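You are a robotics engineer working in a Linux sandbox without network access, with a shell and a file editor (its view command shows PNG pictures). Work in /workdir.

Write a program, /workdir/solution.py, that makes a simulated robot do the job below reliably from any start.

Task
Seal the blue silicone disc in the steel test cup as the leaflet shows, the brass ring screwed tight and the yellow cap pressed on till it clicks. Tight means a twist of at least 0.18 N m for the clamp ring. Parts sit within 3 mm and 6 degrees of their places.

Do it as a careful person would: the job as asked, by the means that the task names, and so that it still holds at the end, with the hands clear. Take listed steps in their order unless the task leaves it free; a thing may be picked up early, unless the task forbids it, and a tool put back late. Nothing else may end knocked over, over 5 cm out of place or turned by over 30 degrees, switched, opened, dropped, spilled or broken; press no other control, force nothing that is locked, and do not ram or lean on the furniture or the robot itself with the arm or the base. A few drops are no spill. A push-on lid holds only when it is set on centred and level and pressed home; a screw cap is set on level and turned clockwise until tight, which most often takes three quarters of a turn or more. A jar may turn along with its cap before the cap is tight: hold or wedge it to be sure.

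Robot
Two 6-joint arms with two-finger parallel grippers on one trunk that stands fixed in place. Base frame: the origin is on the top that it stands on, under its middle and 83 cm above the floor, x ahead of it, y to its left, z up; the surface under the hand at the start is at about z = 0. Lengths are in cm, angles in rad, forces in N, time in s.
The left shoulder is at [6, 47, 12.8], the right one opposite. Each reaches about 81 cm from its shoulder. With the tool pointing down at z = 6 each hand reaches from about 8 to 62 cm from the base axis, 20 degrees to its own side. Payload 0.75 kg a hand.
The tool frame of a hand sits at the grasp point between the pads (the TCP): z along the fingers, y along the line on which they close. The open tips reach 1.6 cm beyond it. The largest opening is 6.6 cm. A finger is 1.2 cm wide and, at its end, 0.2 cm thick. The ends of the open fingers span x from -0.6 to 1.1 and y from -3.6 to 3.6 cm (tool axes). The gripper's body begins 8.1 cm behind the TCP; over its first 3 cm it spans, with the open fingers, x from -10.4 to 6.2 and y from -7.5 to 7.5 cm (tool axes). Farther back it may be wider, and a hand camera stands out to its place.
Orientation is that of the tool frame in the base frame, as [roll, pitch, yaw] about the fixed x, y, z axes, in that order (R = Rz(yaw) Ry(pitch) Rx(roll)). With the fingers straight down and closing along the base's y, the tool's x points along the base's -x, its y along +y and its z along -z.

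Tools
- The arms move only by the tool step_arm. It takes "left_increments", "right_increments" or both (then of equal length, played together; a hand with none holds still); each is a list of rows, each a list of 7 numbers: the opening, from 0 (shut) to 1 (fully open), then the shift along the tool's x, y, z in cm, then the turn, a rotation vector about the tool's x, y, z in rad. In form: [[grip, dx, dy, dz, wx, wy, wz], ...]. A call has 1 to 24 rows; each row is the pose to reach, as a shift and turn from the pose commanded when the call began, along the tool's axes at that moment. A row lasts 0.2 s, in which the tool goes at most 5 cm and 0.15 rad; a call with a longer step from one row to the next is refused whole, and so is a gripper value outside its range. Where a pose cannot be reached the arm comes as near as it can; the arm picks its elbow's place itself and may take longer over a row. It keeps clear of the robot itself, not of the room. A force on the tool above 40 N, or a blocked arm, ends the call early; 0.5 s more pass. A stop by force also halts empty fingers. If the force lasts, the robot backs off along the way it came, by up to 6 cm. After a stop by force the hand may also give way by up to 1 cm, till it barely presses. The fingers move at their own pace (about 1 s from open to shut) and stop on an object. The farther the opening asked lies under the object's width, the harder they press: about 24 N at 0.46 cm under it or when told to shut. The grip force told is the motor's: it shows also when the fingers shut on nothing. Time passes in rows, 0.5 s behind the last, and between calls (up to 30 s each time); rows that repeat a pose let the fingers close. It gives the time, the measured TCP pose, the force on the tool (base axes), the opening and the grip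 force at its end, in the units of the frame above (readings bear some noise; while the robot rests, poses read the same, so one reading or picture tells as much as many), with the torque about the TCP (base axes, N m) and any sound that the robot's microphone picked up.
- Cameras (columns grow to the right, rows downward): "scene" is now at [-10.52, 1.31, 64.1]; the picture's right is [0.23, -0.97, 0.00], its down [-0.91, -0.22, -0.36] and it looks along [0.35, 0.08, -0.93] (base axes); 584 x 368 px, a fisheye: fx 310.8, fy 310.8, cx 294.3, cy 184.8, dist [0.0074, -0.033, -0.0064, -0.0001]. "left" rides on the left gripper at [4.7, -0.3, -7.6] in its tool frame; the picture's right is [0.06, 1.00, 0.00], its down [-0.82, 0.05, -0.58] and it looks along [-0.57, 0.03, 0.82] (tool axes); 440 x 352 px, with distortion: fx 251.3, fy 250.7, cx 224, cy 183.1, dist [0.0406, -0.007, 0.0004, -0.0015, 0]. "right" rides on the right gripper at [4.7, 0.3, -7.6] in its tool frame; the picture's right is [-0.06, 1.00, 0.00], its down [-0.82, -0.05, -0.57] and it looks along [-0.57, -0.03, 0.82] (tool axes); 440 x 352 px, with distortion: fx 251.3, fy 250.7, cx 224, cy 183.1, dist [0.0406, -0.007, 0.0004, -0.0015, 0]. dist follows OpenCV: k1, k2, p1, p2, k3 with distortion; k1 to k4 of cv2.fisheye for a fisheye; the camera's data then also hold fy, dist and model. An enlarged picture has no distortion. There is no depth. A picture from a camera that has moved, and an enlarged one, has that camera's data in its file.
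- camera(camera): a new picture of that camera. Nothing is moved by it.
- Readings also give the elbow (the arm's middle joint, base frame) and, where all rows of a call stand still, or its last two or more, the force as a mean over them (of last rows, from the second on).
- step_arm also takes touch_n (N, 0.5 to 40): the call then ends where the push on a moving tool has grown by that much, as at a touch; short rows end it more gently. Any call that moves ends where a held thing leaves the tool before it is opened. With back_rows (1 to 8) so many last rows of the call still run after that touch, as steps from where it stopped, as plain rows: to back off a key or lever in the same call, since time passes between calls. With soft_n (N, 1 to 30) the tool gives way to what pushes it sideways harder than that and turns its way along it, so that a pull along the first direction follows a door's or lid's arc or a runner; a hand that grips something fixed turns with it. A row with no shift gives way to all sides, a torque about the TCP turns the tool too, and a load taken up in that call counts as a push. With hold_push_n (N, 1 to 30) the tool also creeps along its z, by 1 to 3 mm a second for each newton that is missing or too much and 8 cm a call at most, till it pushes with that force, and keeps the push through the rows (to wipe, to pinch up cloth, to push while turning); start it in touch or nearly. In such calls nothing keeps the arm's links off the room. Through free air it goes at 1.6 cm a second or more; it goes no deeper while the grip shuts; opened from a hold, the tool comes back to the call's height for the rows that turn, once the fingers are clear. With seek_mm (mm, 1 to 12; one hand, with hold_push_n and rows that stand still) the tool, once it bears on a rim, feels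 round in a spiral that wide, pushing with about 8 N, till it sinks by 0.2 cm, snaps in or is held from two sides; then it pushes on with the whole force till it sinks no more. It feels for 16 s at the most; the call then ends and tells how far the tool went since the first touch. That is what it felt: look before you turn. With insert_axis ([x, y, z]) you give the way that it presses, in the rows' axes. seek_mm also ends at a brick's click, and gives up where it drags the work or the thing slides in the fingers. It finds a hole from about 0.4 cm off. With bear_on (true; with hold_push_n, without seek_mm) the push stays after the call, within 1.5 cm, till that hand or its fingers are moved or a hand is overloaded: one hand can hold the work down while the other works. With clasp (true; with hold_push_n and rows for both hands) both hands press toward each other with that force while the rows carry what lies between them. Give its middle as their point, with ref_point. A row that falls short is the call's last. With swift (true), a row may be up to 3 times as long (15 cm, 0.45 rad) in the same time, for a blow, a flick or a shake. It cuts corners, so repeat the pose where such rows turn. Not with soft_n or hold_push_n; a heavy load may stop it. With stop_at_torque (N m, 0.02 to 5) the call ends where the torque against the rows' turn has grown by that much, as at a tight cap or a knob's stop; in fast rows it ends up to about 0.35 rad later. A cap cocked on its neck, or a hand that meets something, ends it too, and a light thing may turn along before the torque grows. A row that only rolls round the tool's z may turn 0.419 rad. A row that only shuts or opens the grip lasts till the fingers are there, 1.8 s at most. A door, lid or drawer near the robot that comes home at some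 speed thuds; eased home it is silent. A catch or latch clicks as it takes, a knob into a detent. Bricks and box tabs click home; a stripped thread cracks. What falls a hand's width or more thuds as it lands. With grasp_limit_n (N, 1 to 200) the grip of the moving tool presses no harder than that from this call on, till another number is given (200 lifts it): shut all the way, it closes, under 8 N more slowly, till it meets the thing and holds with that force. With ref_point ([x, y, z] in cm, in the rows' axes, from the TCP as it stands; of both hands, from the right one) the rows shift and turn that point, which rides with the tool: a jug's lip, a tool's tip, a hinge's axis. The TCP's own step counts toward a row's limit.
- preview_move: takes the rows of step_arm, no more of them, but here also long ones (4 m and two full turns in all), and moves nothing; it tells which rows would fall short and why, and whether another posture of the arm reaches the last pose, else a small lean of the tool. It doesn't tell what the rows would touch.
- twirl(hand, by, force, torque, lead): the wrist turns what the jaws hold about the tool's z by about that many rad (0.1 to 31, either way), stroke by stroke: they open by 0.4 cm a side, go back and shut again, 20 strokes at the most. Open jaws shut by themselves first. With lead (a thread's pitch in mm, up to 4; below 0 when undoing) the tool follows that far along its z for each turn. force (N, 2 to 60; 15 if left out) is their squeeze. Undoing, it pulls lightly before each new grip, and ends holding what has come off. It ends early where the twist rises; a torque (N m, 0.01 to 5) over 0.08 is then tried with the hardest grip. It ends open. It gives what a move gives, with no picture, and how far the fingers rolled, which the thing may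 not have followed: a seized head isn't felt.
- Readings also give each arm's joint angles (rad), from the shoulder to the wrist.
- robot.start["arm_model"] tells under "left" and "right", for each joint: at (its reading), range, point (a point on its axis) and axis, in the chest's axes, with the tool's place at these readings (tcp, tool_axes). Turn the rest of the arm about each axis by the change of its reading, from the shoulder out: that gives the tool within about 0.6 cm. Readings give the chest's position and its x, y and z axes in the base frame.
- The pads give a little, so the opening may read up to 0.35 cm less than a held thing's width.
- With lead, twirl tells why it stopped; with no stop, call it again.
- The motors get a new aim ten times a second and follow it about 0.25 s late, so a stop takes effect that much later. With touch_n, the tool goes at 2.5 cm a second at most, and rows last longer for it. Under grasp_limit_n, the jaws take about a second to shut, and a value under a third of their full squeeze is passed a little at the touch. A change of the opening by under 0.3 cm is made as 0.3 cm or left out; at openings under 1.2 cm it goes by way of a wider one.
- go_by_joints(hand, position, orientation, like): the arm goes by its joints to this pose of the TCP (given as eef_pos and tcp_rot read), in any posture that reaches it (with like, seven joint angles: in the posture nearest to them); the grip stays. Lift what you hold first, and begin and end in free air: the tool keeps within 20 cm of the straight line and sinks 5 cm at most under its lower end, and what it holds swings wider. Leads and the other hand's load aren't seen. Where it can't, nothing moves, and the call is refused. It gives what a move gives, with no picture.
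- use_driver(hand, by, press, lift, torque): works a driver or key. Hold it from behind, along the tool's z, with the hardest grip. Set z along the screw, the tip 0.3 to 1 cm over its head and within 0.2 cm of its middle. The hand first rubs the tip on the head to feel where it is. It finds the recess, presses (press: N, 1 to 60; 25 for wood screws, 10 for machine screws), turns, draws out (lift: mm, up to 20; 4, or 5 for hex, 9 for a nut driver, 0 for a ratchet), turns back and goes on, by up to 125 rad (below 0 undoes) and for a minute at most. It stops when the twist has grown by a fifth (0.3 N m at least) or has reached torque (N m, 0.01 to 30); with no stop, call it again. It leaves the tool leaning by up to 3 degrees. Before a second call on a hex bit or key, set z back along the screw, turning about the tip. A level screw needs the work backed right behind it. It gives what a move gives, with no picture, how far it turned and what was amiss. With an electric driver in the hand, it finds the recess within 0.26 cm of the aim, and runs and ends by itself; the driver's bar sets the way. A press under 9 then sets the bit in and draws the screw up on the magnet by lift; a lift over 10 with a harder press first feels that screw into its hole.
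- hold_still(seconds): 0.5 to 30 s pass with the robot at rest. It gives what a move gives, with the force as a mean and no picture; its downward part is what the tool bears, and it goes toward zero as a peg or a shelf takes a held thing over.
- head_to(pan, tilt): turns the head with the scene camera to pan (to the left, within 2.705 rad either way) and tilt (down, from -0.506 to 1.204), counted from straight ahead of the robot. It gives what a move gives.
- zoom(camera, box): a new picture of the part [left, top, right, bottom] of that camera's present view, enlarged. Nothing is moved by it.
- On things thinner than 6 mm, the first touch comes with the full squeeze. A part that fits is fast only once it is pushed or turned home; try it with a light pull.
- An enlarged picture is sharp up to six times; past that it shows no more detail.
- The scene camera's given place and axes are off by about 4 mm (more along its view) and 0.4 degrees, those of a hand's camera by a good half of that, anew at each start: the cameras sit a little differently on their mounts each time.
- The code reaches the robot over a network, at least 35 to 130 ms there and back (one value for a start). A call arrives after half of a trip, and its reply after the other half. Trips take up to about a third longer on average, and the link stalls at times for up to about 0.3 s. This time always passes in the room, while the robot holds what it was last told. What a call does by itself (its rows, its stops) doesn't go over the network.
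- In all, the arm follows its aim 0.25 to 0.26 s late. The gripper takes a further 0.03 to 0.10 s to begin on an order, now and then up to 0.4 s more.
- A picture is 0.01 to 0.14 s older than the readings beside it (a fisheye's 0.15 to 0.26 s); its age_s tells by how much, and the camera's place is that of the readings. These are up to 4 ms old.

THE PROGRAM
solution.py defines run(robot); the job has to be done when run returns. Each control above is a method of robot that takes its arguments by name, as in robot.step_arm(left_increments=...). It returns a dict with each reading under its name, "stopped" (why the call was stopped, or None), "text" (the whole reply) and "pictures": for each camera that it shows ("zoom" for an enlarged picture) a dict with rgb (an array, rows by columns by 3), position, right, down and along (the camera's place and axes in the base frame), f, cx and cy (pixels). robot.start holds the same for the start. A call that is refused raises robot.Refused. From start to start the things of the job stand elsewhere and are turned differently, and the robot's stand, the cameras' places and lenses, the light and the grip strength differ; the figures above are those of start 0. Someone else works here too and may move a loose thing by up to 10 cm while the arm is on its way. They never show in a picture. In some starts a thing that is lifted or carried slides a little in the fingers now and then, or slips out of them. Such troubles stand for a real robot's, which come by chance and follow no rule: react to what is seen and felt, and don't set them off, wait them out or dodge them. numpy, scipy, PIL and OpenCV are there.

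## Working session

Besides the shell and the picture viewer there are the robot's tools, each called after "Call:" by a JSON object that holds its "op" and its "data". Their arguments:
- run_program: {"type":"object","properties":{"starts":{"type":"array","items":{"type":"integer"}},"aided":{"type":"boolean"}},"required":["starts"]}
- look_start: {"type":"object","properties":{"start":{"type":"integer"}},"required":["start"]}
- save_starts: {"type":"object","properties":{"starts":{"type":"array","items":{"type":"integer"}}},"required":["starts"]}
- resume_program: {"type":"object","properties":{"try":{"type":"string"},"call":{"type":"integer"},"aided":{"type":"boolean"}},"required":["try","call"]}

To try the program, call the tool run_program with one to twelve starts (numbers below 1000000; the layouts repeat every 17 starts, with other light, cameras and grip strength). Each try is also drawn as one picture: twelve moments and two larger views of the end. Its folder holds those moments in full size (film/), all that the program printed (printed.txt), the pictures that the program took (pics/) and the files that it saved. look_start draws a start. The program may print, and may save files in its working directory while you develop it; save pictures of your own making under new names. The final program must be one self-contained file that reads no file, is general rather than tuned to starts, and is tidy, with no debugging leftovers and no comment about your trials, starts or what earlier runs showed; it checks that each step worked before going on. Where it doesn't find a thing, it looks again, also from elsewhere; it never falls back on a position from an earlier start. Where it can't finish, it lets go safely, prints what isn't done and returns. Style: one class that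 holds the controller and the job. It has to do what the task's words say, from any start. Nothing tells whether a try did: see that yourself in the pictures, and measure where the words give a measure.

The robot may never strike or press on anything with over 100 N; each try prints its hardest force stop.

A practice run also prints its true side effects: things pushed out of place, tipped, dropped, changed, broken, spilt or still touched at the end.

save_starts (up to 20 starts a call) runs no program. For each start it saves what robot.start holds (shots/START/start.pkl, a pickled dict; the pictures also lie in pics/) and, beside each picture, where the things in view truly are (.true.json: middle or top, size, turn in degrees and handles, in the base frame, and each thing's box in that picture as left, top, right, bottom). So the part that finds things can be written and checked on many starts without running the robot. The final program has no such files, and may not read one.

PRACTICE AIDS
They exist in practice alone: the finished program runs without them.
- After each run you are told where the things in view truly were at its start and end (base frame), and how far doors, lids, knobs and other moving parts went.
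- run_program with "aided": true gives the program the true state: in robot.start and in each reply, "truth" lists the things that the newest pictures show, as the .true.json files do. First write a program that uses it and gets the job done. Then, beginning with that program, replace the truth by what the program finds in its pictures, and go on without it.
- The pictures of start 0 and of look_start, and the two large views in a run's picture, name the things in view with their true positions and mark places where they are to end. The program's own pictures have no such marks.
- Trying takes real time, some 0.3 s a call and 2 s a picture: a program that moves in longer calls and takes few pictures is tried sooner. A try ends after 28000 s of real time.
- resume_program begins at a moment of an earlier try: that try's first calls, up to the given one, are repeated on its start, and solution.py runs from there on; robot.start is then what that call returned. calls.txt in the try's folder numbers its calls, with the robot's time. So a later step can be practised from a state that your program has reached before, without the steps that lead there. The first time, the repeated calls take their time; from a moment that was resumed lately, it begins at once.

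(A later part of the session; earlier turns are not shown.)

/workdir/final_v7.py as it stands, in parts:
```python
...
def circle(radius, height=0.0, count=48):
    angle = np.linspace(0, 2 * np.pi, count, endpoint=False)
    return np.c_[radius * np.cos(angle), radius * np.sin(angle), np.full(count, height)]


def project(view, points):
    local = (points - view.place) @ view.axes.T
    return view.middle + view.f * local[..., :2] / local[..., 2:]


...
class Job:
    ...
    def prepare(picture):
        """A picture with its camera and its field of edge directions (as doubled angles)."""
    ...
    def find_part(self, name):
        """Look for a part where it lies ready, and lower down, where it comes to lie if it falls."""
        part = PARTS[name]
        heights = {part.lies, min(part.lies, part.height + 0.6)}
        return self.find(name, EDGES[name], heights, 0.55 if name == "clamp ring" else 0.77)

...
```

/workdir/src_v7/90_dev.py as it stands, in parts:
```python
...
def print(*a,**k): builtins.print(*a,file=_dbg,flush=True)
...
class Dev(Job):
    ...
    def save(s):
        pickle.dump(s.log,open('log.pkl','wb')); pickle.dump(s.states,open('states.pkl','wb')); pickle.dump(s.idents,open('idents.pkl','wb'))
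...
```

View /workdir/m.png

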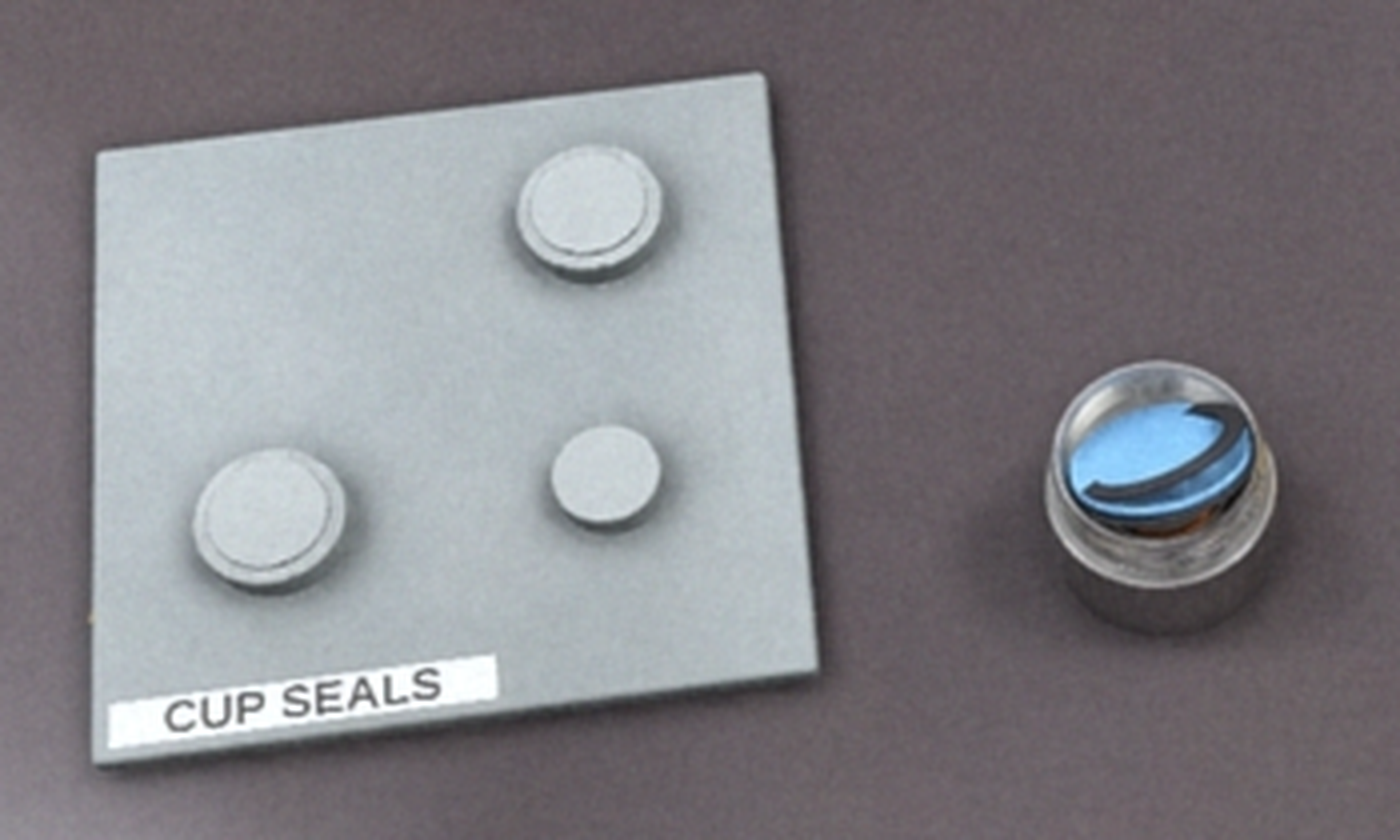

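```bash
cd /workdir
cat > spots.py <<'E'
"""offline: where would a gasket be laid aside?"""
import sys,glob,json,numpy as np,cv2,importlib.util
from types import SimpleNamespace
from PIL import Image
spec=importlib.util.spec_from_file_location('s',sys.argv[1]); S=importlib.util.module_from_spec(spec); spec.loader.exec_module(S)
def load(f):
    j=json.load(open(f[:-3]+'json')); j['rgb']=np.array(Image.open(f).convert('RGB')); return j
runs=[f'runs/087_start{s}' for s in range(141,153)]+[f'runs/075_start{s}' for s in range(136,141)]
J=S.Job.__new__(S.Job); outs=[]
for r in runs:
    fs=sorted(glob.glob(r+'/pics/*_zoom.png'))[:2]
    P=[load(f) for f in fs]
    for p in P: p.setdefault('f',p.get('fx'))
    J.tiles=[J.prepare(p) for p in P]; J.spent=[];J.misled=[];J.trail=[];J.cup=None
    G=[]
    for k in range(2):
        g=J.find_part('gasket'); J.spent.append(g); G.append(g)
    t=int(np.mean(G,0)[1]<0); v=J.tiles[t]; im=P[t]['rgb'].copy(); txt=[]
    for g in G:
        if hasattr(J,'bare_spot'):
            s=J.bare_spot(g); txt.append((s-g).round(1))
            cv2.polylines(im,[np.rint(S.project(v,s+S.circle(2.1))).astype(np.int32)],True,(255,0,0),1)
    c=S.project(v,np.mean(G,0)); im=cv2.warpAffine(im,np.c_[np.eye(2),140-c],(280,280)); outs.append(im)
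    print(r[-3:],np.round(G,1).tolist(),*txt)
while len(outs)%6: outs.append(outs[0]*0)
Image.fromarray(np.vstack([np.hstack(outs[i:i+6]) for i in range(0,len(outs),6)])).save('m.png')
E
python3 spots.py final_v7.py; d=$(ls -d runs/081_start* | head -1); grep -m12 -n "jaws\|DROP" $d/dbg.txt | tail -5; sed -n 168,180p runs/087_start144/calls.txt
```

```text
141 [[29.3, 17.8, 1.8], [20.8, 24.3, 0.8]]
142 [[32.1, 13.1, 0.8], [22.4, 18.9, 1.8]]
143 [[26.6, 11.7, 1.8], [23.1, 22.1, 1.8]]
144 [[30.0, 18.3, 1.8], [21.5, 25.2, 1.8]]
145 [[30.8, 19.5, 1.8], [22.2, 25.7, 0.8]]
146 [[29.0, 14.1, 0.8], [23.0, 23.4, 1.8]]
147 [[28.4, 4.2, 1.8], [23.8, 14.2, 1.8]]
148 [[30.6, 11.3, 1.8], [23.1, 19.3, 1.8]]
149 [[30.7, 12.8, 1.8], [23.9, 21.2, 1.8]]
150 [[29.0, 20.8, 1.8], [20.2, 27.0, 0.8]]
151 [[28.7, 16.5, 1.8], [22.6, 25.5, 0.8]]
152 [[26.8, 15.0, 1.8], [21.8, 24.6, 1.8]]
136 [[31.9, 6.6, 0.8], [22.8, 13.0, 0.8]]
137 [[29.5, 16.7, 0.8], [23.0, 25.7, 0.8]]
138 [[30.2, 17.6, 0.8], [24.3, 27.2, 1.8]]
139 [[23.0, 17.6, 1.8], [31.4, 10.0, 0.8]]
140 [[30.9, 22.0, 1.8], [20.9, 26.6, 1.8]]
82:196  jaws 0.0 3.0 -> 4.17 2.2
100:241  jaws 4.1 200.0 -> 4.17 3.1
101:243  jaws 4.17 200.0 -> 4.18 0.2
114:DROP 1 0.4 0.2 1.0 1 0 0
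115:DROP 1 1.2 0.1 0.0 1 1 0
168 254.2 s step_arm
169 255.3 s head_to
170 255.4 s camera
171 255.6 s zoom
172 255.8 s zoom
173 259.0 s head_to
174 259.1 s camera
175 259.2 s zoom
176 259.4 s zoom
177 259.6 s zoom
178 259.8 s zoom
179 260.0 s zoom
180 260.2 s zoom
```

View /workdir/m.png

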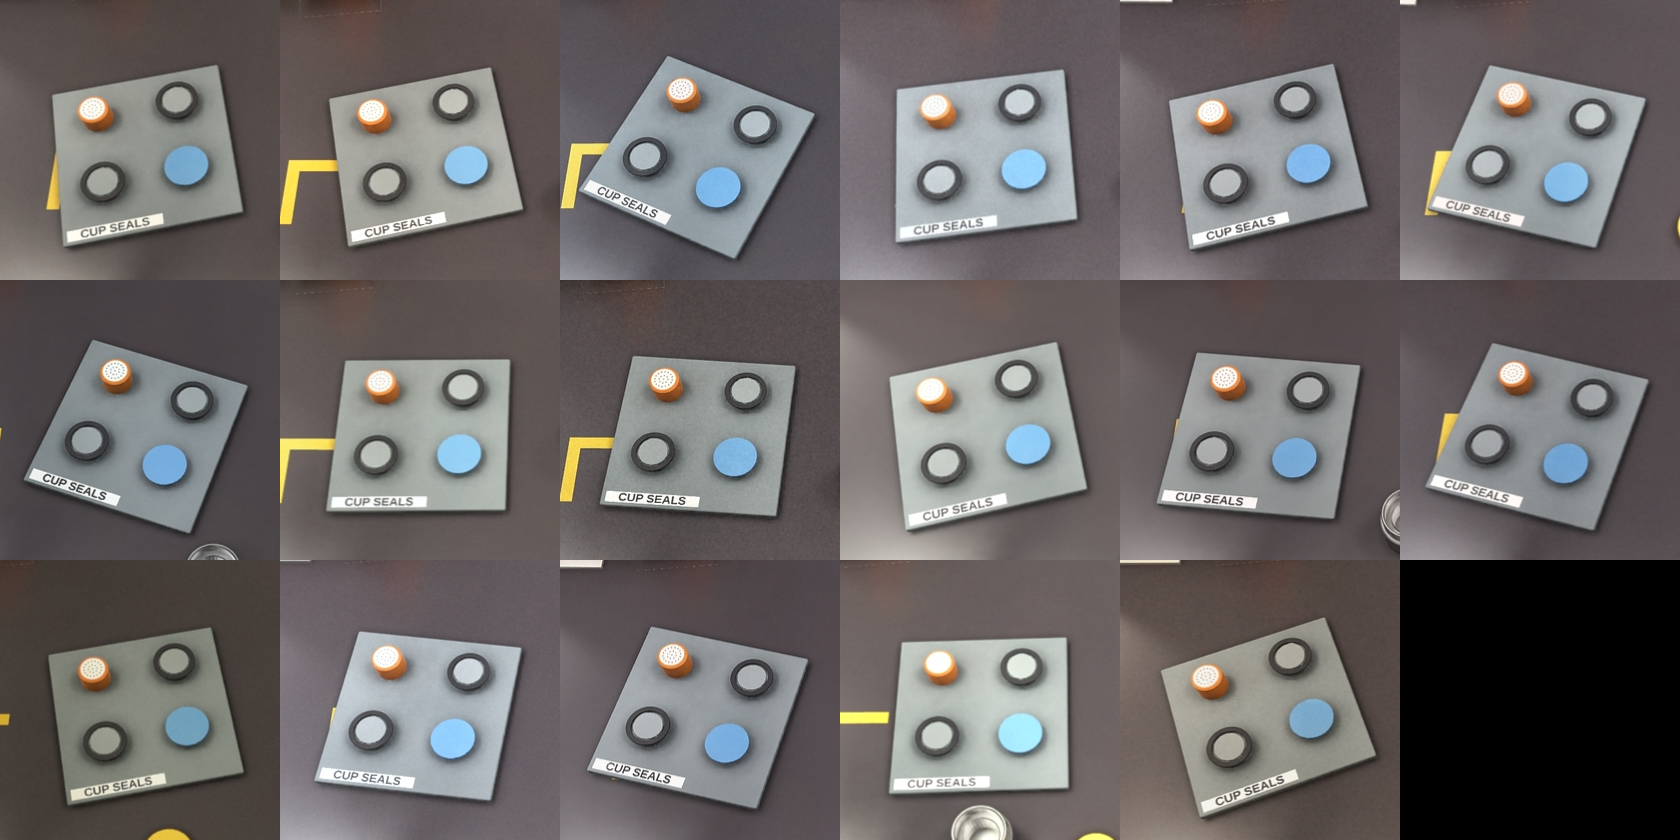

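```bash
cd /workdir; python3 - <<'E'
import glob,pickle,numpy as np,collections
np.set_printoptions(suppress=True,precision=2)
names=collections.Counter(); moved=collections.Counter(); N=0
for f in sorted(glob.glob('runs/0[4-8]*_start*/log.pkl')):
    try: L=pickle.load(open(f,'rb'))
    except Exception as e: continue
    first={};mv=set()
    if not any(e['r'].get('truth') for e in L): continue
    N+=1
    for e in L:
        for t in e['r'].get('truth') or []:
            c=np.array(t.get('centre',t.get('top',[0,0,0])))
            n=t['name']
            if n not in first: first[n]=c; names[n]+=1
            elif np.linalg.norm(c-first[n])>1: mv.add(n)
    for n in mv: moved[n]+=1
print(N)
for n,k in names.most_common(): print(n,k,moved[n])
E
d=$(ls -d runs/078_start* | head -1); python3 - $d <<'E'
import pickle,sys
L=pickle.load(open(sys.argv[1]+'/log.pkl','rb'))
k=0
for e in L:
    r=e['r']
    if e['name']=='step_arm' and 2.3<r['left_opening']<2.9:
        print(e['n'],r['left_opening'],r['left_finger_force'],r['left_force'],r['stopped'],round(e['kw']['left_increments'][-1][0]*6.6,2) if 'left_increments' in e['kw'] else None); k+=1
        if k>14: break
E
```

```text
160
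test cup 160 53
flat gasket 160 152
silicone disc 160 123
slip ring 160 90
clamp ring 160 89
dust cap 160 86
parts board 160 160
sealed pad case 160 0
sealed button tin 160 0
desiccant capsule 158 128
table sign 155 0
rubber strip 145 0
sixth island drawer 137 0
wiring chart 124 0
leaflet 108 0
strip fixture 17 0
seventh island drawer 12 0
267 2.58 0.1 [-0.1, -0.5, -0.2] None 3.2
268 2.58 0.2 [0.0, 0.5, -3.2] None 3.2
273 2.58 0.1 [1.4, -5.0, -0.7] None 3.2
274 2.58 0.1 [0.2, 1.6, -2.0] None 3.2
279 2.58 0.0 [1.8, -6.4, 0.7] None 3.2
280 2.58 0.1 [-0.5, 2.0, -1.7] None 3.2
292 2.55 0.1 [-0.7, 0.0, -0.7] None 2.6
293 2.6 0.1 [2.3, -5.9, -0.6] None 2.6
304 2.58 0.1 [1.6, -4.4, -0.5] None 2.7
305 2.72 0.1 [1.0, -4.9, -0.2] None 2.7
317 2.58 0.1 [-1.6, 3.0, -0.7] None 2.8
318 2.58 0.1 [1.1, -3.4, 0.1] None 2.8
323 2.59 0.1 [1.6, -1.3, 0.4] None 2.9
324 2.59 0.0 [1.7, -7.9, -0.3] None 2.9
```

```bash
cd /workdir; python3 - <<'E'
import glob,pickle,numpy as np,collections
np.set_printoptions(suppress=True,precision=2)
N=0;cnt=collections.Counter()
for f in sorted(glob.glob('runs/0[4-8]*_start*/log.pkl')):
    try: L=pickle.load(open(f,'rb'))
    except Exception as e: continue
    B=[]
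    for e in L:
        for t in e['r'].get('truth') or []:
            if t['name']=='parts board':
                c=np.array(t['centre']); last=t
                if not any(np.linalg.norm(c-b)<.3 for b in B): B.append(c)
    cnt[len(B)]+=1
    if len(B)>3: print(f,B)
print(cnt,last)
E
cat runs/078_start*/dbg.txt | grep -n "gasket" | tail -12 | cut -c1-170
```

```text
runs/040_start22/log.pkl [array([24.9, 21. ,  0.9]), array([ 23.1, -18.9,   0.9]), array([ 27. , -42.5,   0.4]), array([35. , 60.5,  0.8])]
runs/040_start28/log.pkl [array([ 25.4, -19.4,   0.9]), array([25.2,  9.3,  0.9]), array([ 27. , -42.5,   0.4]), array([35. , 60.5,  0.8])]
runs/041_start22/log.pkl [array([24.9, 21. ,  0.9]), array([ 27. , -42.5,   0.4]), array([ 23.1, -18.9,   0.9]), array([35. , 60.5,  0.8])]
runs/042_start22/log.pkl [array([24.9, 21. ,  0.9]), array([ 23.1, -18.9,   0.9]), array([ 27. , -42.5,   0.4]), array([24.7, 20.4,  0.9]), array([24.5, 20.1,  0.9]), array([24.6, 19.7,  0.9]), array([24.4, 19.1,  0.9])]
runs/043_start22/log.pkl [array([24.9, 21. ,  0.9]), array([ 23.1, -18.9,   0.9]), array([ 27. , -42.5,   0.4]), array([35. , 60.5,  0.8])]
runs/044_start22/log.pkl [array([24.9, 21. ,  0.9]), array([ 23.1, -18.9,   0.9]), array([ 27. , -42.5,   0.4]), array([35. , 60.5,  0.8])]
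runs/045_start17/log.pkl [array([35. , 60.5,  0.8]), array([ 27. , -42.5,   0.4]), array([25.9,  9.6,  0.9]), array([ 24.6, -18.3,   0.9])]
runs/045_start19/log.pkl [array([25.9, 22. ,  0.9]), array([ 22.9, -21. ,   0.9]), array([ 27. , -42.5,   0.4]), array([35. , 60.5,  0.8])]
runs/045_start22/log.pkl [array([24.9, 21. ,  0.9]), array([ 23.1, -18.9,   0.9]), array([ 27. , -42.5,   0.4]), array([35. , 60.5,  0.8]), array([ 23.2, -19.2,   0.9])]
runs/045_start28/log.pkl [array([ 25.4, -19.4,   0.9]), array([25.2,  9.3,  0.9]), array([ 27. , -42.5,   0.4]), array([35. , 60.5,  0.8])]
runs/046_start18/log.pkl [array([ 24. , -19.9,   0.9]), array([25.1, 20.9,  0.9]), array([ 27. , -42.5,   0.4]), array([35. , 60.5,  0.8])]
runs/046_start20/log.pkl [array([25.6, 13.6,  0.9]), array([ 20.2, -20.4,   0.9]), array([ 27. , -42.5,   0.4]), array([35. , 60.5,  0.8])]
runs/046_start21/log.pkl [array([25.6, 23.5,  0.9]), array([ 17.2, -18.7,   0.9]), array([ 27. , -42.5,   0.4]), array([35. , 60.5,  0.8])]
runs/046_start23/log.pkl [array([ 19.7, -18.3,   0.9]), array([26.5, 16.4,  0.9]), array([ 27. , -42.5,   0.4]), array([35. , 60.5,  0.8])]
runs/046_start24/log.pkl [array([ 22.8, -21.6,   0.9]), array([24.7, 17.1,  0.9]), array([ 27. , -42.5,   0.4]), array([35. , 60.5,  0.8])]
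runs/048_start18/log.pkl [array([ 24. , -19.9,   0.9]), array([25.1, 20.9,  0.9]), array([ 27. , -42.5,   0.4]), array([35. , 60.5,  0.8])]
runs/048_start20/log.pkl [array([25.6, 13.6,  0.9]), array([ 20.2, -20.4,   0.9]), array([ 27. , -42.5,   0.4]), array([35. , 60.5,  0.8])]
runs/048_start21/log.pkl [array([25.6, 23.5,  0.9]), array([ 17.2, -18.7,   0.9]), array([ 27. , -42.5,   0.4]), array([35. , 60.5,  0.8])]
runs/048_start22/log.pkl [array([24.9, 21. ,  0.9]), array([ 23.1, -18.9,   0.9]), array([ 27. , -42.5,   0.4]), array([35. , 60.5,  0.8])]
runs/048_start23/log.pkl [array([ 19.7, -18.3,   0.9]), array([26.5, 16.4,  0.9]), array([ 27. , -42.5,   0.4]), array([35. , 60.5,  0.8])]
runs/048_start24/log.pkl [array([ 22.8, -21.6,   0.9]), array([24.7, 17.1,  0.9]), array([ 27. , -42.5,   0.4]), array([35. , 60.5,  0.8])]
runs/048_start27/log.pkl [array([ 24.3, -21.1,   0.9]), array([25.6, 19.4,  0.9]), array([ 27. , -42.5,   0.4]), array([35. , 60.5,  0.8])]
runs/048_start28/log.pkl [array([ 25.4, -19.4,   0.9]), array([25.2,  9.3,  0.9]), array([ 27. , -42.5,   0.4]), array([35. , 60.5,  0.8])]
runs/049_start34/log.pkl [array([35. , 60.5,  0.8]), array([ 27. , -42.5,   0.4]), array([ 24.6, -18.3,   0.9]), array([25.9,  9.6,  0.9]), array([25.8,  9.9,  0.9])]
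runs/049_start35/log.pkl [array([ 24. , -19.9,   0.9]), array([25.1, 20.9,  0.9]), array([ 27. , -42.5,   0.4]), array([35. , 60.5,  0.8])]
runs/049_start36/log.pkl [array([25.9, 22. ,  0.9]), array([ 22.9, -21. ,   0.9]), array([ 27. , -42.5,   0.4]), array([35. , 60.5,  0.8]), array([25.9, 22.3,  0.9]), array([25.9, 22.7,  0.9])]
runs/049_start37/log.pkl [array([25.6, 13.6,  0.9]), array([ 20.2, -20.4,   0.9]), array([35. , 60.5,  0.8]), array([ 27. , -42.5,   0.4])]
runs/049_start39/log.pkl [array([ 23.1, -18.9,   0.9]), array([24.9, 21. ,  0.9]), array([ 27. , -42.5,   0.4]), array([35. , 60.5,  0.8]), array([24.9, 20.7,  0.9]), array([24.9, 20.4,  0.9])]
runs/049_start42/log.pkl [array([24.6, 21.9,  0.9]), array([ 19.9, -21.1,   0.9]), array([35. , 60.5,  0.8]), array([ 27. , -42.5,   0.4]), array([24.6, 21.5,  0.9])]
runs/049_start43/log.pkl [array([25.4, 22.5,  0.9]), array([ 25.6, -18.4,   0.9]), array([ 27. , -42.5,   0.4]), array([35. , 60.5,  0.8]), array([25.7, 22.3,  0.9]), array([26.1, 22.3,  0.9]), array([26.4, 22.5,  0.9]), array([26.5, 22.8,  0.9]), array([26.8, 22.5,  0.9]), array([25.9, 21.5,  0.9]), array([26. , 21.1,  0.9]), array([26.2, 20.6,  0.9]), array([26.5, 21.1,  0.9]), array([26.5, 20.8,  0.9])]
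runs/049_start46/log.pkl [array([26.4, 15.7,  0.9]), array([ 19.9, -21.3,   0.9]), array([ 27. , -42.5,   0.4]), array([35. , 60.5,  0.8]), array([26.3, 16. ,  0.9]), array([26.2, 16.3,  0.9])]
runs/049_start47/log.pkl [array([26.2, 16.7,  0.9]), array([ 26.1, -18.3,   0.9]), array([ 27. , -42.5,   0.4]), array([35. , 60.5,  0.8])]
runs/049_start48/log.pkl [array([23.9, 23.1,  0.9]), array([ 22.5, -18.7,   0.9]), array([35. , 60.5,  0.8]), array([ 27. , -42.5,   0.4])]
runs/049_start49/log.pkl [array([ 22.8, -18.3,   0.9]), array([24.2, 21.1,  0.9]), array([35. , 60.5,  0.8]), array([ 27. , -42.5,   0.4]), array([24.1, 21.4,  0.9])]
runs/049_start50/log.pkl [array([23.7, 20. ,  0.9]), array([ 26.1, -20.1,   0.9]), array([ 27. , -42.5,   0.4]), array([35. , 60.5,  0.8]), array([23.7, 20.3,  0.9])]
runs/051_start35/log.pkl [array([ 24. , -19.9,   0.9]), array([25.1, 20.9,  0.9]), array([ 27. , -42.5,   0.4]), array([35. , 60.5,  0.8])]
runs/051_start39/log.pkl [array([ 23.1, -18.9,   0.9]), array([24.9, 21. ,  0.9]), array([ 27. , -42.5,   0.4]), array([35. , 60.5,  0.8])]
runs/051_start42/log.pkl [array([24.6, 21.9,  0.9]), array([ 19.9, -21.1,   0.9]), array([35. , 60.5,  0.8]), array([ 27. , -42.5,   0.4])]
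runs/051_start43/log.pkl [array([25.4, 22.5,  0.9]), array([ 25.6, -18.4,   0.9]), array([ 27. , -42.5,   0.4]), array([35. , 60.5,  0.8])]
runs/051_start46/log.pkl [array([26.4, 15.7,  0.9]), array([ 19.9, -21.3,   0.9]), array([ 27. , -42.5,   0.4]), array([35. , 60.5,  0.8])]
runs/051_start48/log.pkl [array([23.9, 23.1,  0.9]), array([ 22.5, -18.7,   0.9]), array([35. , 60.5,  0.8]), array([ 27. , -42.5,   0.4])]
runs/051_start49/log.pkl [array([ 22.8, -18.3,   0.9]), array([24.2, 21.1,  0.9]), array([35. , 60.5,  0.8]), array([ 27. , -42.5,   0.4])]
runs/051_start50/log.pkl [array([23.7, 20. ,  0.9]), array([ 26.1, -20.1,   0.9]), array([ 27. , -42.5,   0.4]), array([35. , 60.5,  0.8])]
runs/052_start35/log.pkl [array([ 24. , -19.9,   0.9]), array([25.1, 20.9,  0.9]), array([ 27. , -42.5,   0.4]), array([35. , 60.5,  0.8]), array([24.9, 20.6,  0.9])]
runs/052_start42/log.pkl [array([24.6, 21.9,  0.9]), array([ 19.9, -21.1,   0.9]), array([35. , 60.5,  0.8]), array([ 27. , -42.5,   0.4])]
runs/052_start43/log.pkl [array([25.4, 22.5,  0.9]), array([ 25.6, -18.4,   0.9]), array([ 27. , -42.5,   0.4]), array([35. , 60.5,  0.8])]
runs/053_start27/log.pkl [array([ 24.3, -21.1,   0.9]), array([25.6, 19.4,  0.9]), array([ 27. , -42.5,   0.4]), array([35. , 60.5,  0.8])]
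runs/053_start34/log.pkl [array([35. , 60.5,  0.8]), array([ 27. , -42.5,   0.4]), array([ 24.6, -18.3,   0.9]), array([25.9,  9.6,  0.9])]
runs/053_start35/log.pkl [array([ 24. , -19.9,   0.9]), array([25.1, 20.9,  0.9]), array([ 27. , -42.5,   0.4]), array([35. , 60.5,  0.8])]
runs/053_start39/log.pkl [array([ 23.1, -18.9,   0.9]), array([24.9, 21. ,  0.9]), array([ 27. , -42.5,   0.4]), array([35. , 60.5,  0.8])]
runs/053_start42/log.pkl [array([24.6, 21.9,  0.9]), array([ 19.9, -21.1,   0.9]), array([35. , 60.5,  0.8]), array([ 27. , -42.5,   0.4])]
runs/053_start43/log.pkl [array([25.4, 22.5,  0.9]), array([ 25.6, -18.4,   0.9]), array([ 27. , -42.5,   0.4]), array([35. , 60.5,  0.8])]
runs/053_start46/log.pkl [array([26.4, 15.7,  0.9]), array([ 19.9, -21.3,   0.9]), array([ 27. , -42.5,   0.4]), array([35. , 60.5,  0.8])]
runs/053_start48/log.pkl [array([23.9, 23.1,  0.9]), array([ 22.5, -18.7,   0.9]), array([35. , 60.5,  0.8]), array([ 27. , -42.5,   0.4])]
runs/053_start49/log.pkl [array([ 22.8, -18.3,   0.9]), array([24.2, 21.1,  0.9]), array([35. , 60.5,  0.8]), array([ 27. , -42.5,   0.4])]
runs/053_start50/log.pkl [array([23.7, 20. ,  0.9]), array([ 26.1, -20.1,   0.9]), array([ 27. , -42.5,   0.4]), array([35. , 60.5,  0.8])]
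runs/054_start51/log.pkl [array([35. , 60.5,  0.8]), array([ 27. , -42.5,   0.4]), array([25.9,  9.6,  0.9]), array([ 24.6, -18.3,   0.9])]
runs/054_start52/log.pkl [array([ 24. , -19.9,   0.9]), array([25.1, 20.9,  0.9]), array([ 27. , -42.5,   0.4]), array([35. , 60.5,  0.8])]
runs/054_start53/log.pkl [array([25.9, 22. ,  0.9]), array([ 22.9, -21. ,   0.9]), array([ 27. , -42.5,   0.4]), array([35. , 60.5,  0.8])]
runs/054_start54/log.pkl [array([ 20.2, -20.4,   0.9]), array([25.6, 13.6,  0.9]), array([ 27. , -42.5,   0.4]), array([35. , 60.5,  0.8])]
runs/054_start55/log.pkl [array([25.6, 23.5,  0.9]), array([ 17.2, -18.7,   0.9]), array([ 27. , -42.5,   0.4]), array([35. , 60.5,  0.8]), array([25.9, 22.4,  0.9]), array([26. , 22.7,  0.9])]
runs/054_start56/log.pkl [array([ 23.1, -18.9,   0.9]), array([24.9, 21. ,  0.9]), array([ 27. , -42.5,   0.4]), array([35. , 60.5,  0.8])]
runs/054_start57/log.pkl [array([26.5, 16.4,  0.9]), array([ 19.7, -18.3,   0.9]), array([ 27. , -42.5,   0.4]), array([35. , 60.5,  0.8]), array([ 19.9, -18. ,   0.9]), array([ 19.9, -17.7,   0.9]), array([ 20. , -17.4,   0.9]), array([ 20.1, -17.1,   0.9]), array([ 20.2, -16.8,   0.9]), array([ 20.3, -16.4,   0.9]), array([ 20.5, -16. ,   0.9]), array([ 20.6, -15.7,   0.9]), array([ 20.7, -15.2,   0.9])]
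runs/054_start58/log.pkl [array([24.7, 17.1,  0.9]), array([ 22.8, -21.6,   0.9]), array([ 27. , -42.5,   0.4]), array([35. , 60.5,  0.8]), array([24.6, 14.5,  0.9]), array([24.8, 13.9,  0.9]), array([24.8, 13.6,  0.9]), array([24.9, 13.3,  0.9]), array([24.5, 10.8,  0.9]), array([24.6, 10.5,  0.9]), array([24.6, 11.1,  0.9]), array([24.6,  9.3,  0.9])]
runs/055_start51/log.pkl [array([35. , 60.5,  0.8]), array([ 27. , -42.5,   0.4]), array([25.9,  9.6,  0.9]), array([ 24.6, -18.3,   0.9])]
runs/055_start55/log.pkl [array([25.6, 23.5,  0.9]), array([ 17.2, -18.7,   0.9]), array([ 27. , -42.5,   0.4]), array([35. , 60.5,  0.8])]
runs/055_start57/log.pkl [array([26.5, 16.4,  0.9]), array([ 19.7, -18.3,   0.9]), array([ 27. , -42.5,   0.4]), array([35. , 60.5,  0.8])]
runs/055_start58/log.pkl [array([24.7, 17.1,  0.9]), array([ 22.8, -21.6,   0.9]), array([ 27. , -42.5,   0.4]), array([35. , 60.5,  0.8])]
runs/055_start59/log.pkl [array([ 19.9, -21.1,   0.9]), array([24.6, 21.9,  0.9]), array([35. , 60.5,  0.8]), array([ 27. , -42.5,   0.4])]
runs/055_start60/log.pkl [array([25.4, 22.5,  0.9]), array([ 25.6, -18.4,   0.9]), array([35. , 60.5,  0.8]), array([ 27. , -42.5,   0.4]), array([25.3, 22. ,  0.9]), array([25.6, 21.8,  0.9])]
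runs/055_start61/log.pkl [array([25.6, 19.4,  0.9]), array([ 24.3, -21.1,   0.9]), array([ 27. , -42.5,   0.4]), array([35. , 60.5,  0.8])]
runs/055_start62/log.pkl [array([25.2,  9.3,  0.9]), array([ 25.4, -19.4,   0.9]), array([ 27. , -42.5,   0.4]), array([35. , 60.5,  0.8])]
runs/057_start66/log.pkl [array([ 22.8, -18.3,   0.9]), array([24.2, 21.1,  0.9]), array([ 27. , -42.5,   0.4]), array([35. , 60.5,  0.8])]
runs/057_start67/log.pkl [array([23.7, 20. ,  0.9]), array([ 26.1, -20.1,   0.9]), array([ 27. , -42.5,   0.4]), array([35. , 60.5,  0.8])]
runs/057_start68/log.pkl [array([35. , 60.5,  0.8]), array([ 27. , -42.5,   0.4]), array([ 24.6, -18.3,   0.9]), array([25.9,  9.6,  0.9])]
runs/057_start70/log.pkl [array([25.9, 22. ,  0.9]), array([ 22.9, -21. ,   0.9]), array([ 27. , -42.5,   0.4]), array([35. , 60.5,  0.8])]
runs/057_start72/log.pkl [array([25.6, 23.5,  0.9]), array([ 17.2, -18.7,   0.9]), array([ 27. , -42.5,   0.4]), array([35. , 60.5,  0.8])]
runs/058_start74/log.pkl [array([26.5, 16.4,  0.9]), array([ 19.7, -18.3,   0.9]), array([ 27. , -42.5,   0.4]), array([35. , 60.5,  0.8])]
runs/058_start75/log.pkl [array([24.7, 17.1,  0.9]), array([ 22.8, -21.6,   0.9]), array([ 27. , -42.5,   0.4]), array([35. , 60.5,  0.8])]
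runs/058_start76/log.pkl [array([24.6, 21.9,  0.9]), array([ 19.9, -21.1,   0.9]), array([ 27. , -42.5,   0.4]), array([35. , 60.5,  0.8])]
runs/058_start77/log.pkl [array([25.4, 22.5,  0.9]), array([ 25.6, -18.4,   0.9]), array([ 27. , -42.5,   0.4]), array([35. , 60.5,  0.8])]
runs/058_start78/log.pkl [array([25.6, 19.4,  0.9]), array([ 24.3, -21.1,   0.9]), array([ 27. , -42.5,   0.4]), array([35. , 60.5,  0.8])]
runs/058_start79/log.pkl [array([ 25.4, -19.4,   0.9]), array([25.2,  9.3,  0.9]), array([ 27. , -42.5,   0.4]), array([35. , 60.5,  0.8])]
runs/058_start80/log.pkl [array([26.4, 15.7,  0.9]), array([ 19.9, -21.3,   0.9]), array([ 27. , -42.5,   0.4]), array([35. , 60.5,  0.8]), array([26.2, 16. ,  0.9])]
runs/058_start81/log.pkl [array([ 26.1, -18.3,   0.9]), array([26.2, 16.7,  0.9]), array([ 27. , -42.5,   0.4]), array([35. , 60.5,  0.8])]
runs/058_start82/log.pkl [array([ 27. , -42.5,   0.4]), array([23.9, 23.1,  0.9]), array([35. , 60.5,  0.8]), array([ 22.5, -18.7,   0.9])]
runs/058_start83/log.pkl [array([24.2, 21.1,  0.9]), array([ 22.8, -18.3,   0.9]), array([ 27. , -42.5,   0.4]), array([35. , 60.5,  0.8])]
runs/058_start84/log.pkl [array([23.7, 20. ,  0.9]), array([ 26.1, -20.1,   0.9]), array([ 27. , -42.5,   0.4]), array([35. , 60.5,  0.8]), array([23.7, 19.7,  0.9])]
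runs/059_start85/log.pkl [array([ 27. , -42.5,   0.4]), array([35. , 60.5,  0.8]), array([ 24.6, -18.3,   0.9]), array([25.9,  9.6,  0.9])]
runs/059_start86/log.pkl [array([25.1, 20.9,  0.9]), array([ 24. , -19.9,   0.9]), array([ 27. , -42.5,   0.4]), array([35. , 60.5,  0.8])]
runs/059_start87/log.pkl [array([25.9, 22. ,  0.9]), array([ 22.9, -21. ,   0.9]), array([ 27. , -42.5,   0.4]), array([35. , 60.5,  0.8])]
runs/059_start88/log.pkl [array([25.6, 13.6,  0.9]), array([ 20.2, -20.4,   0.9]), array([35. , 60.5,  0.8]), array([ 27. , -42.5,   0.4])]
runs/059_start89/log.pkl [array([25.6, 23.5,  0.9]), array([ 17.2, -18.7,   0.9]), array([ 27. , -42.5,   0.4]), array([35. , 60.5,  0.8])]
runs/059_start90/log.pkl [array([24.9, 21. ,  0.9]), array([ 23.1, -18.9,   0.9]), array([ 27. , -42.5,   0.4]), array([35. , 60.5,  0.8])]
runs/059_start91/log.pkl [array([26.5, 16.4,  0.9]), array([ 19.7, -18.3,   0.9]), array([ 27. , -42.5,   0.4]), array([35. , 60.5,  0.8])]
runs/059_start92/log.pkl [array([ 22.8, -21.6,   0.9]), array([24.7, 17.1,  0.9]), array([ 27. , -42.5,   0.4]), array([35. , 60.5,  0.8])]
runs/059_start93/log.pkl [array([24.6, 21.9,  0.9]), array([ 19.9, -21.1,   0.9]), array([ 27. , -42.5,   0.4]), array([35. , 60.5,  0.8])]
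runs/059_start94/log.pkl [array([ 25.6, -18.4,   0.9]), array([25.4, 22.5,  0.9]), array([ 27. , -42.5,   0.4]), array([35. , 60.5,  0.8])]
runs/059_start95/log.pkl [array([ 24.3, -21.1,   0.9]), array([25.6, 19.4,  0.9]), array([ 27. , -42.5,   0.4]), array([35. , 60.5,  0.8])]
runs/059_start96/log.pkl [array([ 25.4, -19.4,   0.9]), array([25.2,  9.3,  0.9]), array([ 27. , -42.5,   0.4]), array([35. , 60.5,  0.8])]
runs/066_start86/log.pkl [array([ 24. , -19.9,   0.9]), array([ 27. , -42.5,   0.4]), array([25. , 21. ,  0.9]), array([35. , 60.5,  0.8])]
runs/067_start89/log.pkl [array([25.6, 23.5,  0.9]), array([ 17.2, -18.7,   0.9]), array([ 27. , -42.5,   0.4]), array([35. , 60.5,  0.8])]
runs/068_start89/log.pkl [array([25.6, 23.5,  0.9]), array([ 17.2, -18.7,   0.9]), array([ 27. , -42.5,   0.4]), array([35. , 60.5,  0.8])]
runs/068_start90/log.pkl [array([24.9, 21. ,  0.9]), array([ 23.1, -18.9,   0.9]), array([ 27. , -42.5,   0.4]), array([35. , 60.5,  0.8])]
runs/068_start91/log.pkl [array([26.5, 16.4,  0.9]), array([ 19.7, -18.3,   0.9]), array([ 27. , -42.5,   0.4]), array([35. , 60.5,  0.8])]
runs/068_start94/log.pkl [array([ 25.6, -18.4,   0.9]), array([25.4, 22.5,  0.9]), array([ 27. , -42.5,   0.4]), array([35. , 60.5,  0.8])]
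runs/069_start100/log.pkl [array([24.2, 21.1,  0.9]), array([ 22.8, -18.3,   0.9]), array([35. , 60.5,  0.8]), array([ 27. , -42.5,   0.4])]
runs/069_start101/log.pkl [array([ 26.1, -20.1,   0.9]), array([23.7, 20. ,  0.9]), array([ 27. , -42.5,   0.4]), array([35. , 60.5,  0.8])]
runs/069_start102/log.pkl [array([25.9,  9.6,  0.9]), array([ 27. , -42.5,   0.4]), array([ 24.6, -18.3,   0.9]), array([35. , 60.5,  0.8])]
runs/069_start103/log.pkl [array([ 24. , -19.9,   0.9]), array([25.1, 20.9,  0.9]), array([ 27. , -42.5,   0.4]), array([35. , 60.5,  0.8])]
runs/069_start104/log.pkl [array([25.9, 22. ,  0.9]), array([ 22.9, -21. ,   0.9]), array([ 27. , -42.5,   0.4]), array([35. , 60.5,  0.8])]
runs/069_start105/log.pkl [array([25.6, 13.6,  0.9]), array([ 20.2, -20.4,   0.9]), array([35. , 60.5,  0.8]), array([ 27. , -42.5,   0.4])]
runs/069_start106/log.pkl [array([25.6, 23.5,  0.9]), array([ 17.2, -18.7,   0.9]), array([35. , 60.5,  0.8]), array([ 27. , -42.5,   0.4])]
runs/069_start107/log.pkl [array([ 23.1, -18.9,   0.9]), array([24.9, 21. ,  0.9]), array([ 27. , -42.5,   0.4]), array([35. , 60.5,  0.8])]
runs/069_start108/log.pkl [array([ 19.7, -18.3,   0.9]), array([26.5, 16.4,  0.9]), array([ 27. , -42.5,   0.4]), array([35. , 60.5,  0.8])]
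runs/069_start97/log.pkl [array([26.4, 15.7,  0.9]), array([ 19.9, -21.3,   0.9]), array([ 27. , -42.5,   0.4]), array([35. , 60.5,  0.8]), array([26.3, 16. ,  0.9]), array([ 19.9, -21. ,   0.9])]
runs/069_start98/log.pkl [array([ 26.1, -18.3,   0.9]), array([26.2, 16.7,  0.9]), array([ 27. , -42.5,   0.4]), array([35. , 60.5,  0.8])]
runs/073_start109/log.pkl [array([ 22.8, -21.6,   0.9]), array([24.7, 17.1,  0.9]), array([ 27. , -42.5,   0.4]), array([35. , 60.5,  0.8])]
runs/073_start110/log.pkl [array([24.6, 21.9,  0.9]), array([ 19.9, -21.1,   0.9]), array([ 27. , -42.5,   0.4]), array([35. , 60.5,  0.8])]
runs/073_start111/log.pkl [array([ 25.6, -18.4,   0.9]), array([25.4, 22.5,  0.9]), array([35. , 60.5,  0.8]), array([ 27. , -42.5,   0.4])]
runs/073_start112/log.pkl [array([ 24.3, -21.1,   0.9]), array([25.6, 19.4,  0.9]), array([ 27. , -42.5,   0.4]), array([35. , 60.5,  0.8])]
runs/073_start114/log.pkl [array([ 19.9, -21.3,   0.9]), array([26.4, 15.7,  0.9]), array([ 27. , -42.5,   0.4]), array([35. , 60.5,  0.8])]
runs/073_start115/log.pkl [array([ 26.1, -18.3,   0.9]), array([26.2, 16.7,  0.9]), array([ 27. , -42.5,   0.4]), array([35. , 60.5,  0.8])]
runs/074_start121/log.pkl [array([25.9, 22. ,  0.9]), array([ 22.9, -21. ,   0.9]), array([ 27. , -42.5,   0.4]), array([35. , 60.5,  0.8])]
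runs/074_start122/log.pkl [array([25.6, 13.6,  0.9]), array([ 20.2, -20.4,   0.9]), array([ 27. , -42.5,   0.4]), array([35. , 60.5,  0.8]), array([25.3, 13.6,  0.9]), array([25.1, 13.3,  0.9]), array([24.9, 13. ,  0.9])]
runs/074_start123/log.pkl [array([ 17.2, -18.7,   0.9]), array([25.6, 23.5,  0.9]), array([ 27. , -42.5,   0.4]), array([35. , 60.5,  0.8])]
runs/074_start124/log.pkl [array([24.9, 21. ,  0.9]), array([ 23.1, -18.9,   0.9]), array([ 27. , -42.5,   0.4]), array([35. , 60.5,  0.8])]
runs/074_start126/log.pkl [array([24.7, 17.1,  0.9]), array([ 22.8, -21.6,   0.9]), array([ 27. , -42.5,   0.4]), array([35. , 60.5,  0.8])]
runs/074_start127/log.pkl [array([24.6, 21.9,  0.9]), array([ 19.9, -21.1,   0.9]), array([35. , 60.5,  0.8]), array([ 27. , -42.5,   0.4])]
runs/074_start128/log.pkl [array([25.4, 22.5,  0.9]), array([ 25.6, -18.4,   0.9]), array([35. , 60.5,  0.8]), array([ 27. , -42.5,   0.4]), array([25.4, 22.8,  0.9]), array([ 25.8, -18.1,   0.9])]
runs/076_start140/log.pkl [array([25.6, 23.5,  0.9]), array([ 27. , -42.5,   0.4]), array([ 17.2, -18.7,   0.9]), array([35. , 60.5,  0.8])]
runs/082_start132/log.pkl [array([ 26.1, -18.3,   0.9]), array([26.2, 16.7,  0.9]), array([ 27. , -42.5,   0.4]), array([35. , 60.5,  0.8])]
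runs/082_start138/log.pkl [array([25.9, 22. ,  0.9]), array([ 22.9, -21. ,   0.9]), array([ 27. , -42.5,   0.4]), array([35. , 60.5,  0.8])]
runs/083_start132/log.pkl [array([ 26.1, -18.3,   0.9]), array([26.2, 16.7,  0.9]), array([ 27. , -42.5,   0.4]), array([35. , 60.5,  0.8]), array([26.2, 17.3,  0.9])]
runs/083_start136/log.pkl [array([35. , 60.5,  0.8]), array([ 27. , -42.5,   0.4]), array([25.9,  9.6,  0.9]), array([ 24.6, -18.3,   0.9])]
runs/083_start138/log.pkl [array([25.9, 22. ,  0.9]), array([ 22.9, -21. ,   0.9]), array([ 27. , -42.5,   0.4]), array([35. , 60.5,  0.8])]
runs/083_start139/log.pkl [array([ 20.2, -20.4,   0.9]), array([25.6, 13.6,  0.9]), array([ 27. , -42.5,   0.4]), array([35. , 60.5,  0.8]), array([ 20.3, -20.1,   0.9])]
runs/084_start131/log.pkl [array([26.4, 15.7,  0.9]), array([ 19.9, -21.3,   0.9]), array([ 27. , -42.5,   0.4]), array([35. , 60.5,  0.8])]
runs/084_start132/log.pkl [array([ 26.1, -18.3,   0.9]), array([26.2, 16.7,  0.9]), array([ 27. , -42.5,   0.4]), array([35. , 60.5,  0.8])]
runs/084_start136/log.pkl [array([35. , 60.5,  0.8]), array([ 27. , -42.5,   0.4]), array([25.9,  9.6,  0.9]), array([ 24.6, -18.3,   0.9])]
runs/084_start138/log.pkl [array([25.9, 22. ,  0.9]), array([ 22.9, -21. ,   0.9]), array([ 27. , -42.5,   0.4]), array([35. , 60.5,  0.8])]
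runs/085_start131/log.pkl [array([26.4, 15.7,  0.9]), array([ 19.9, -21.3,   0.9]), array([ 27. , -42.5,   0.4]), array([35. , 60.5,  0.8])]
runs/085_start133/log.pkl [array([ 27. , -42.5,   0.4]), array([23.9, 23.1,  0.9]), array([35. , 60.5,  0.8]), array([ 22.5, -18.7,   0.9]), array([24.2, 23.4,  0.9])]
runs/085_start136/log.pkl [array([35. , 60.5,  0.8]), array([ 27. , -42.5,   0.4]), array([25.9,  9.6,  0.9]), array([ 24.6, -18.3,   0.9])]
Counter({4: 121, 3: 16, 5: 11, 6: 7, 0: 6, 7: 2, 14: 1, 13: 1, 12: 1}) {'name': 'parts board', 'centre': [27.0, -42.5, 0.4], 'size': [11.0, 19.0, 0.8], 'yaw': -90.0, 'tilt': 0, 'foot_top_z': [0.0, 0.8]}
```

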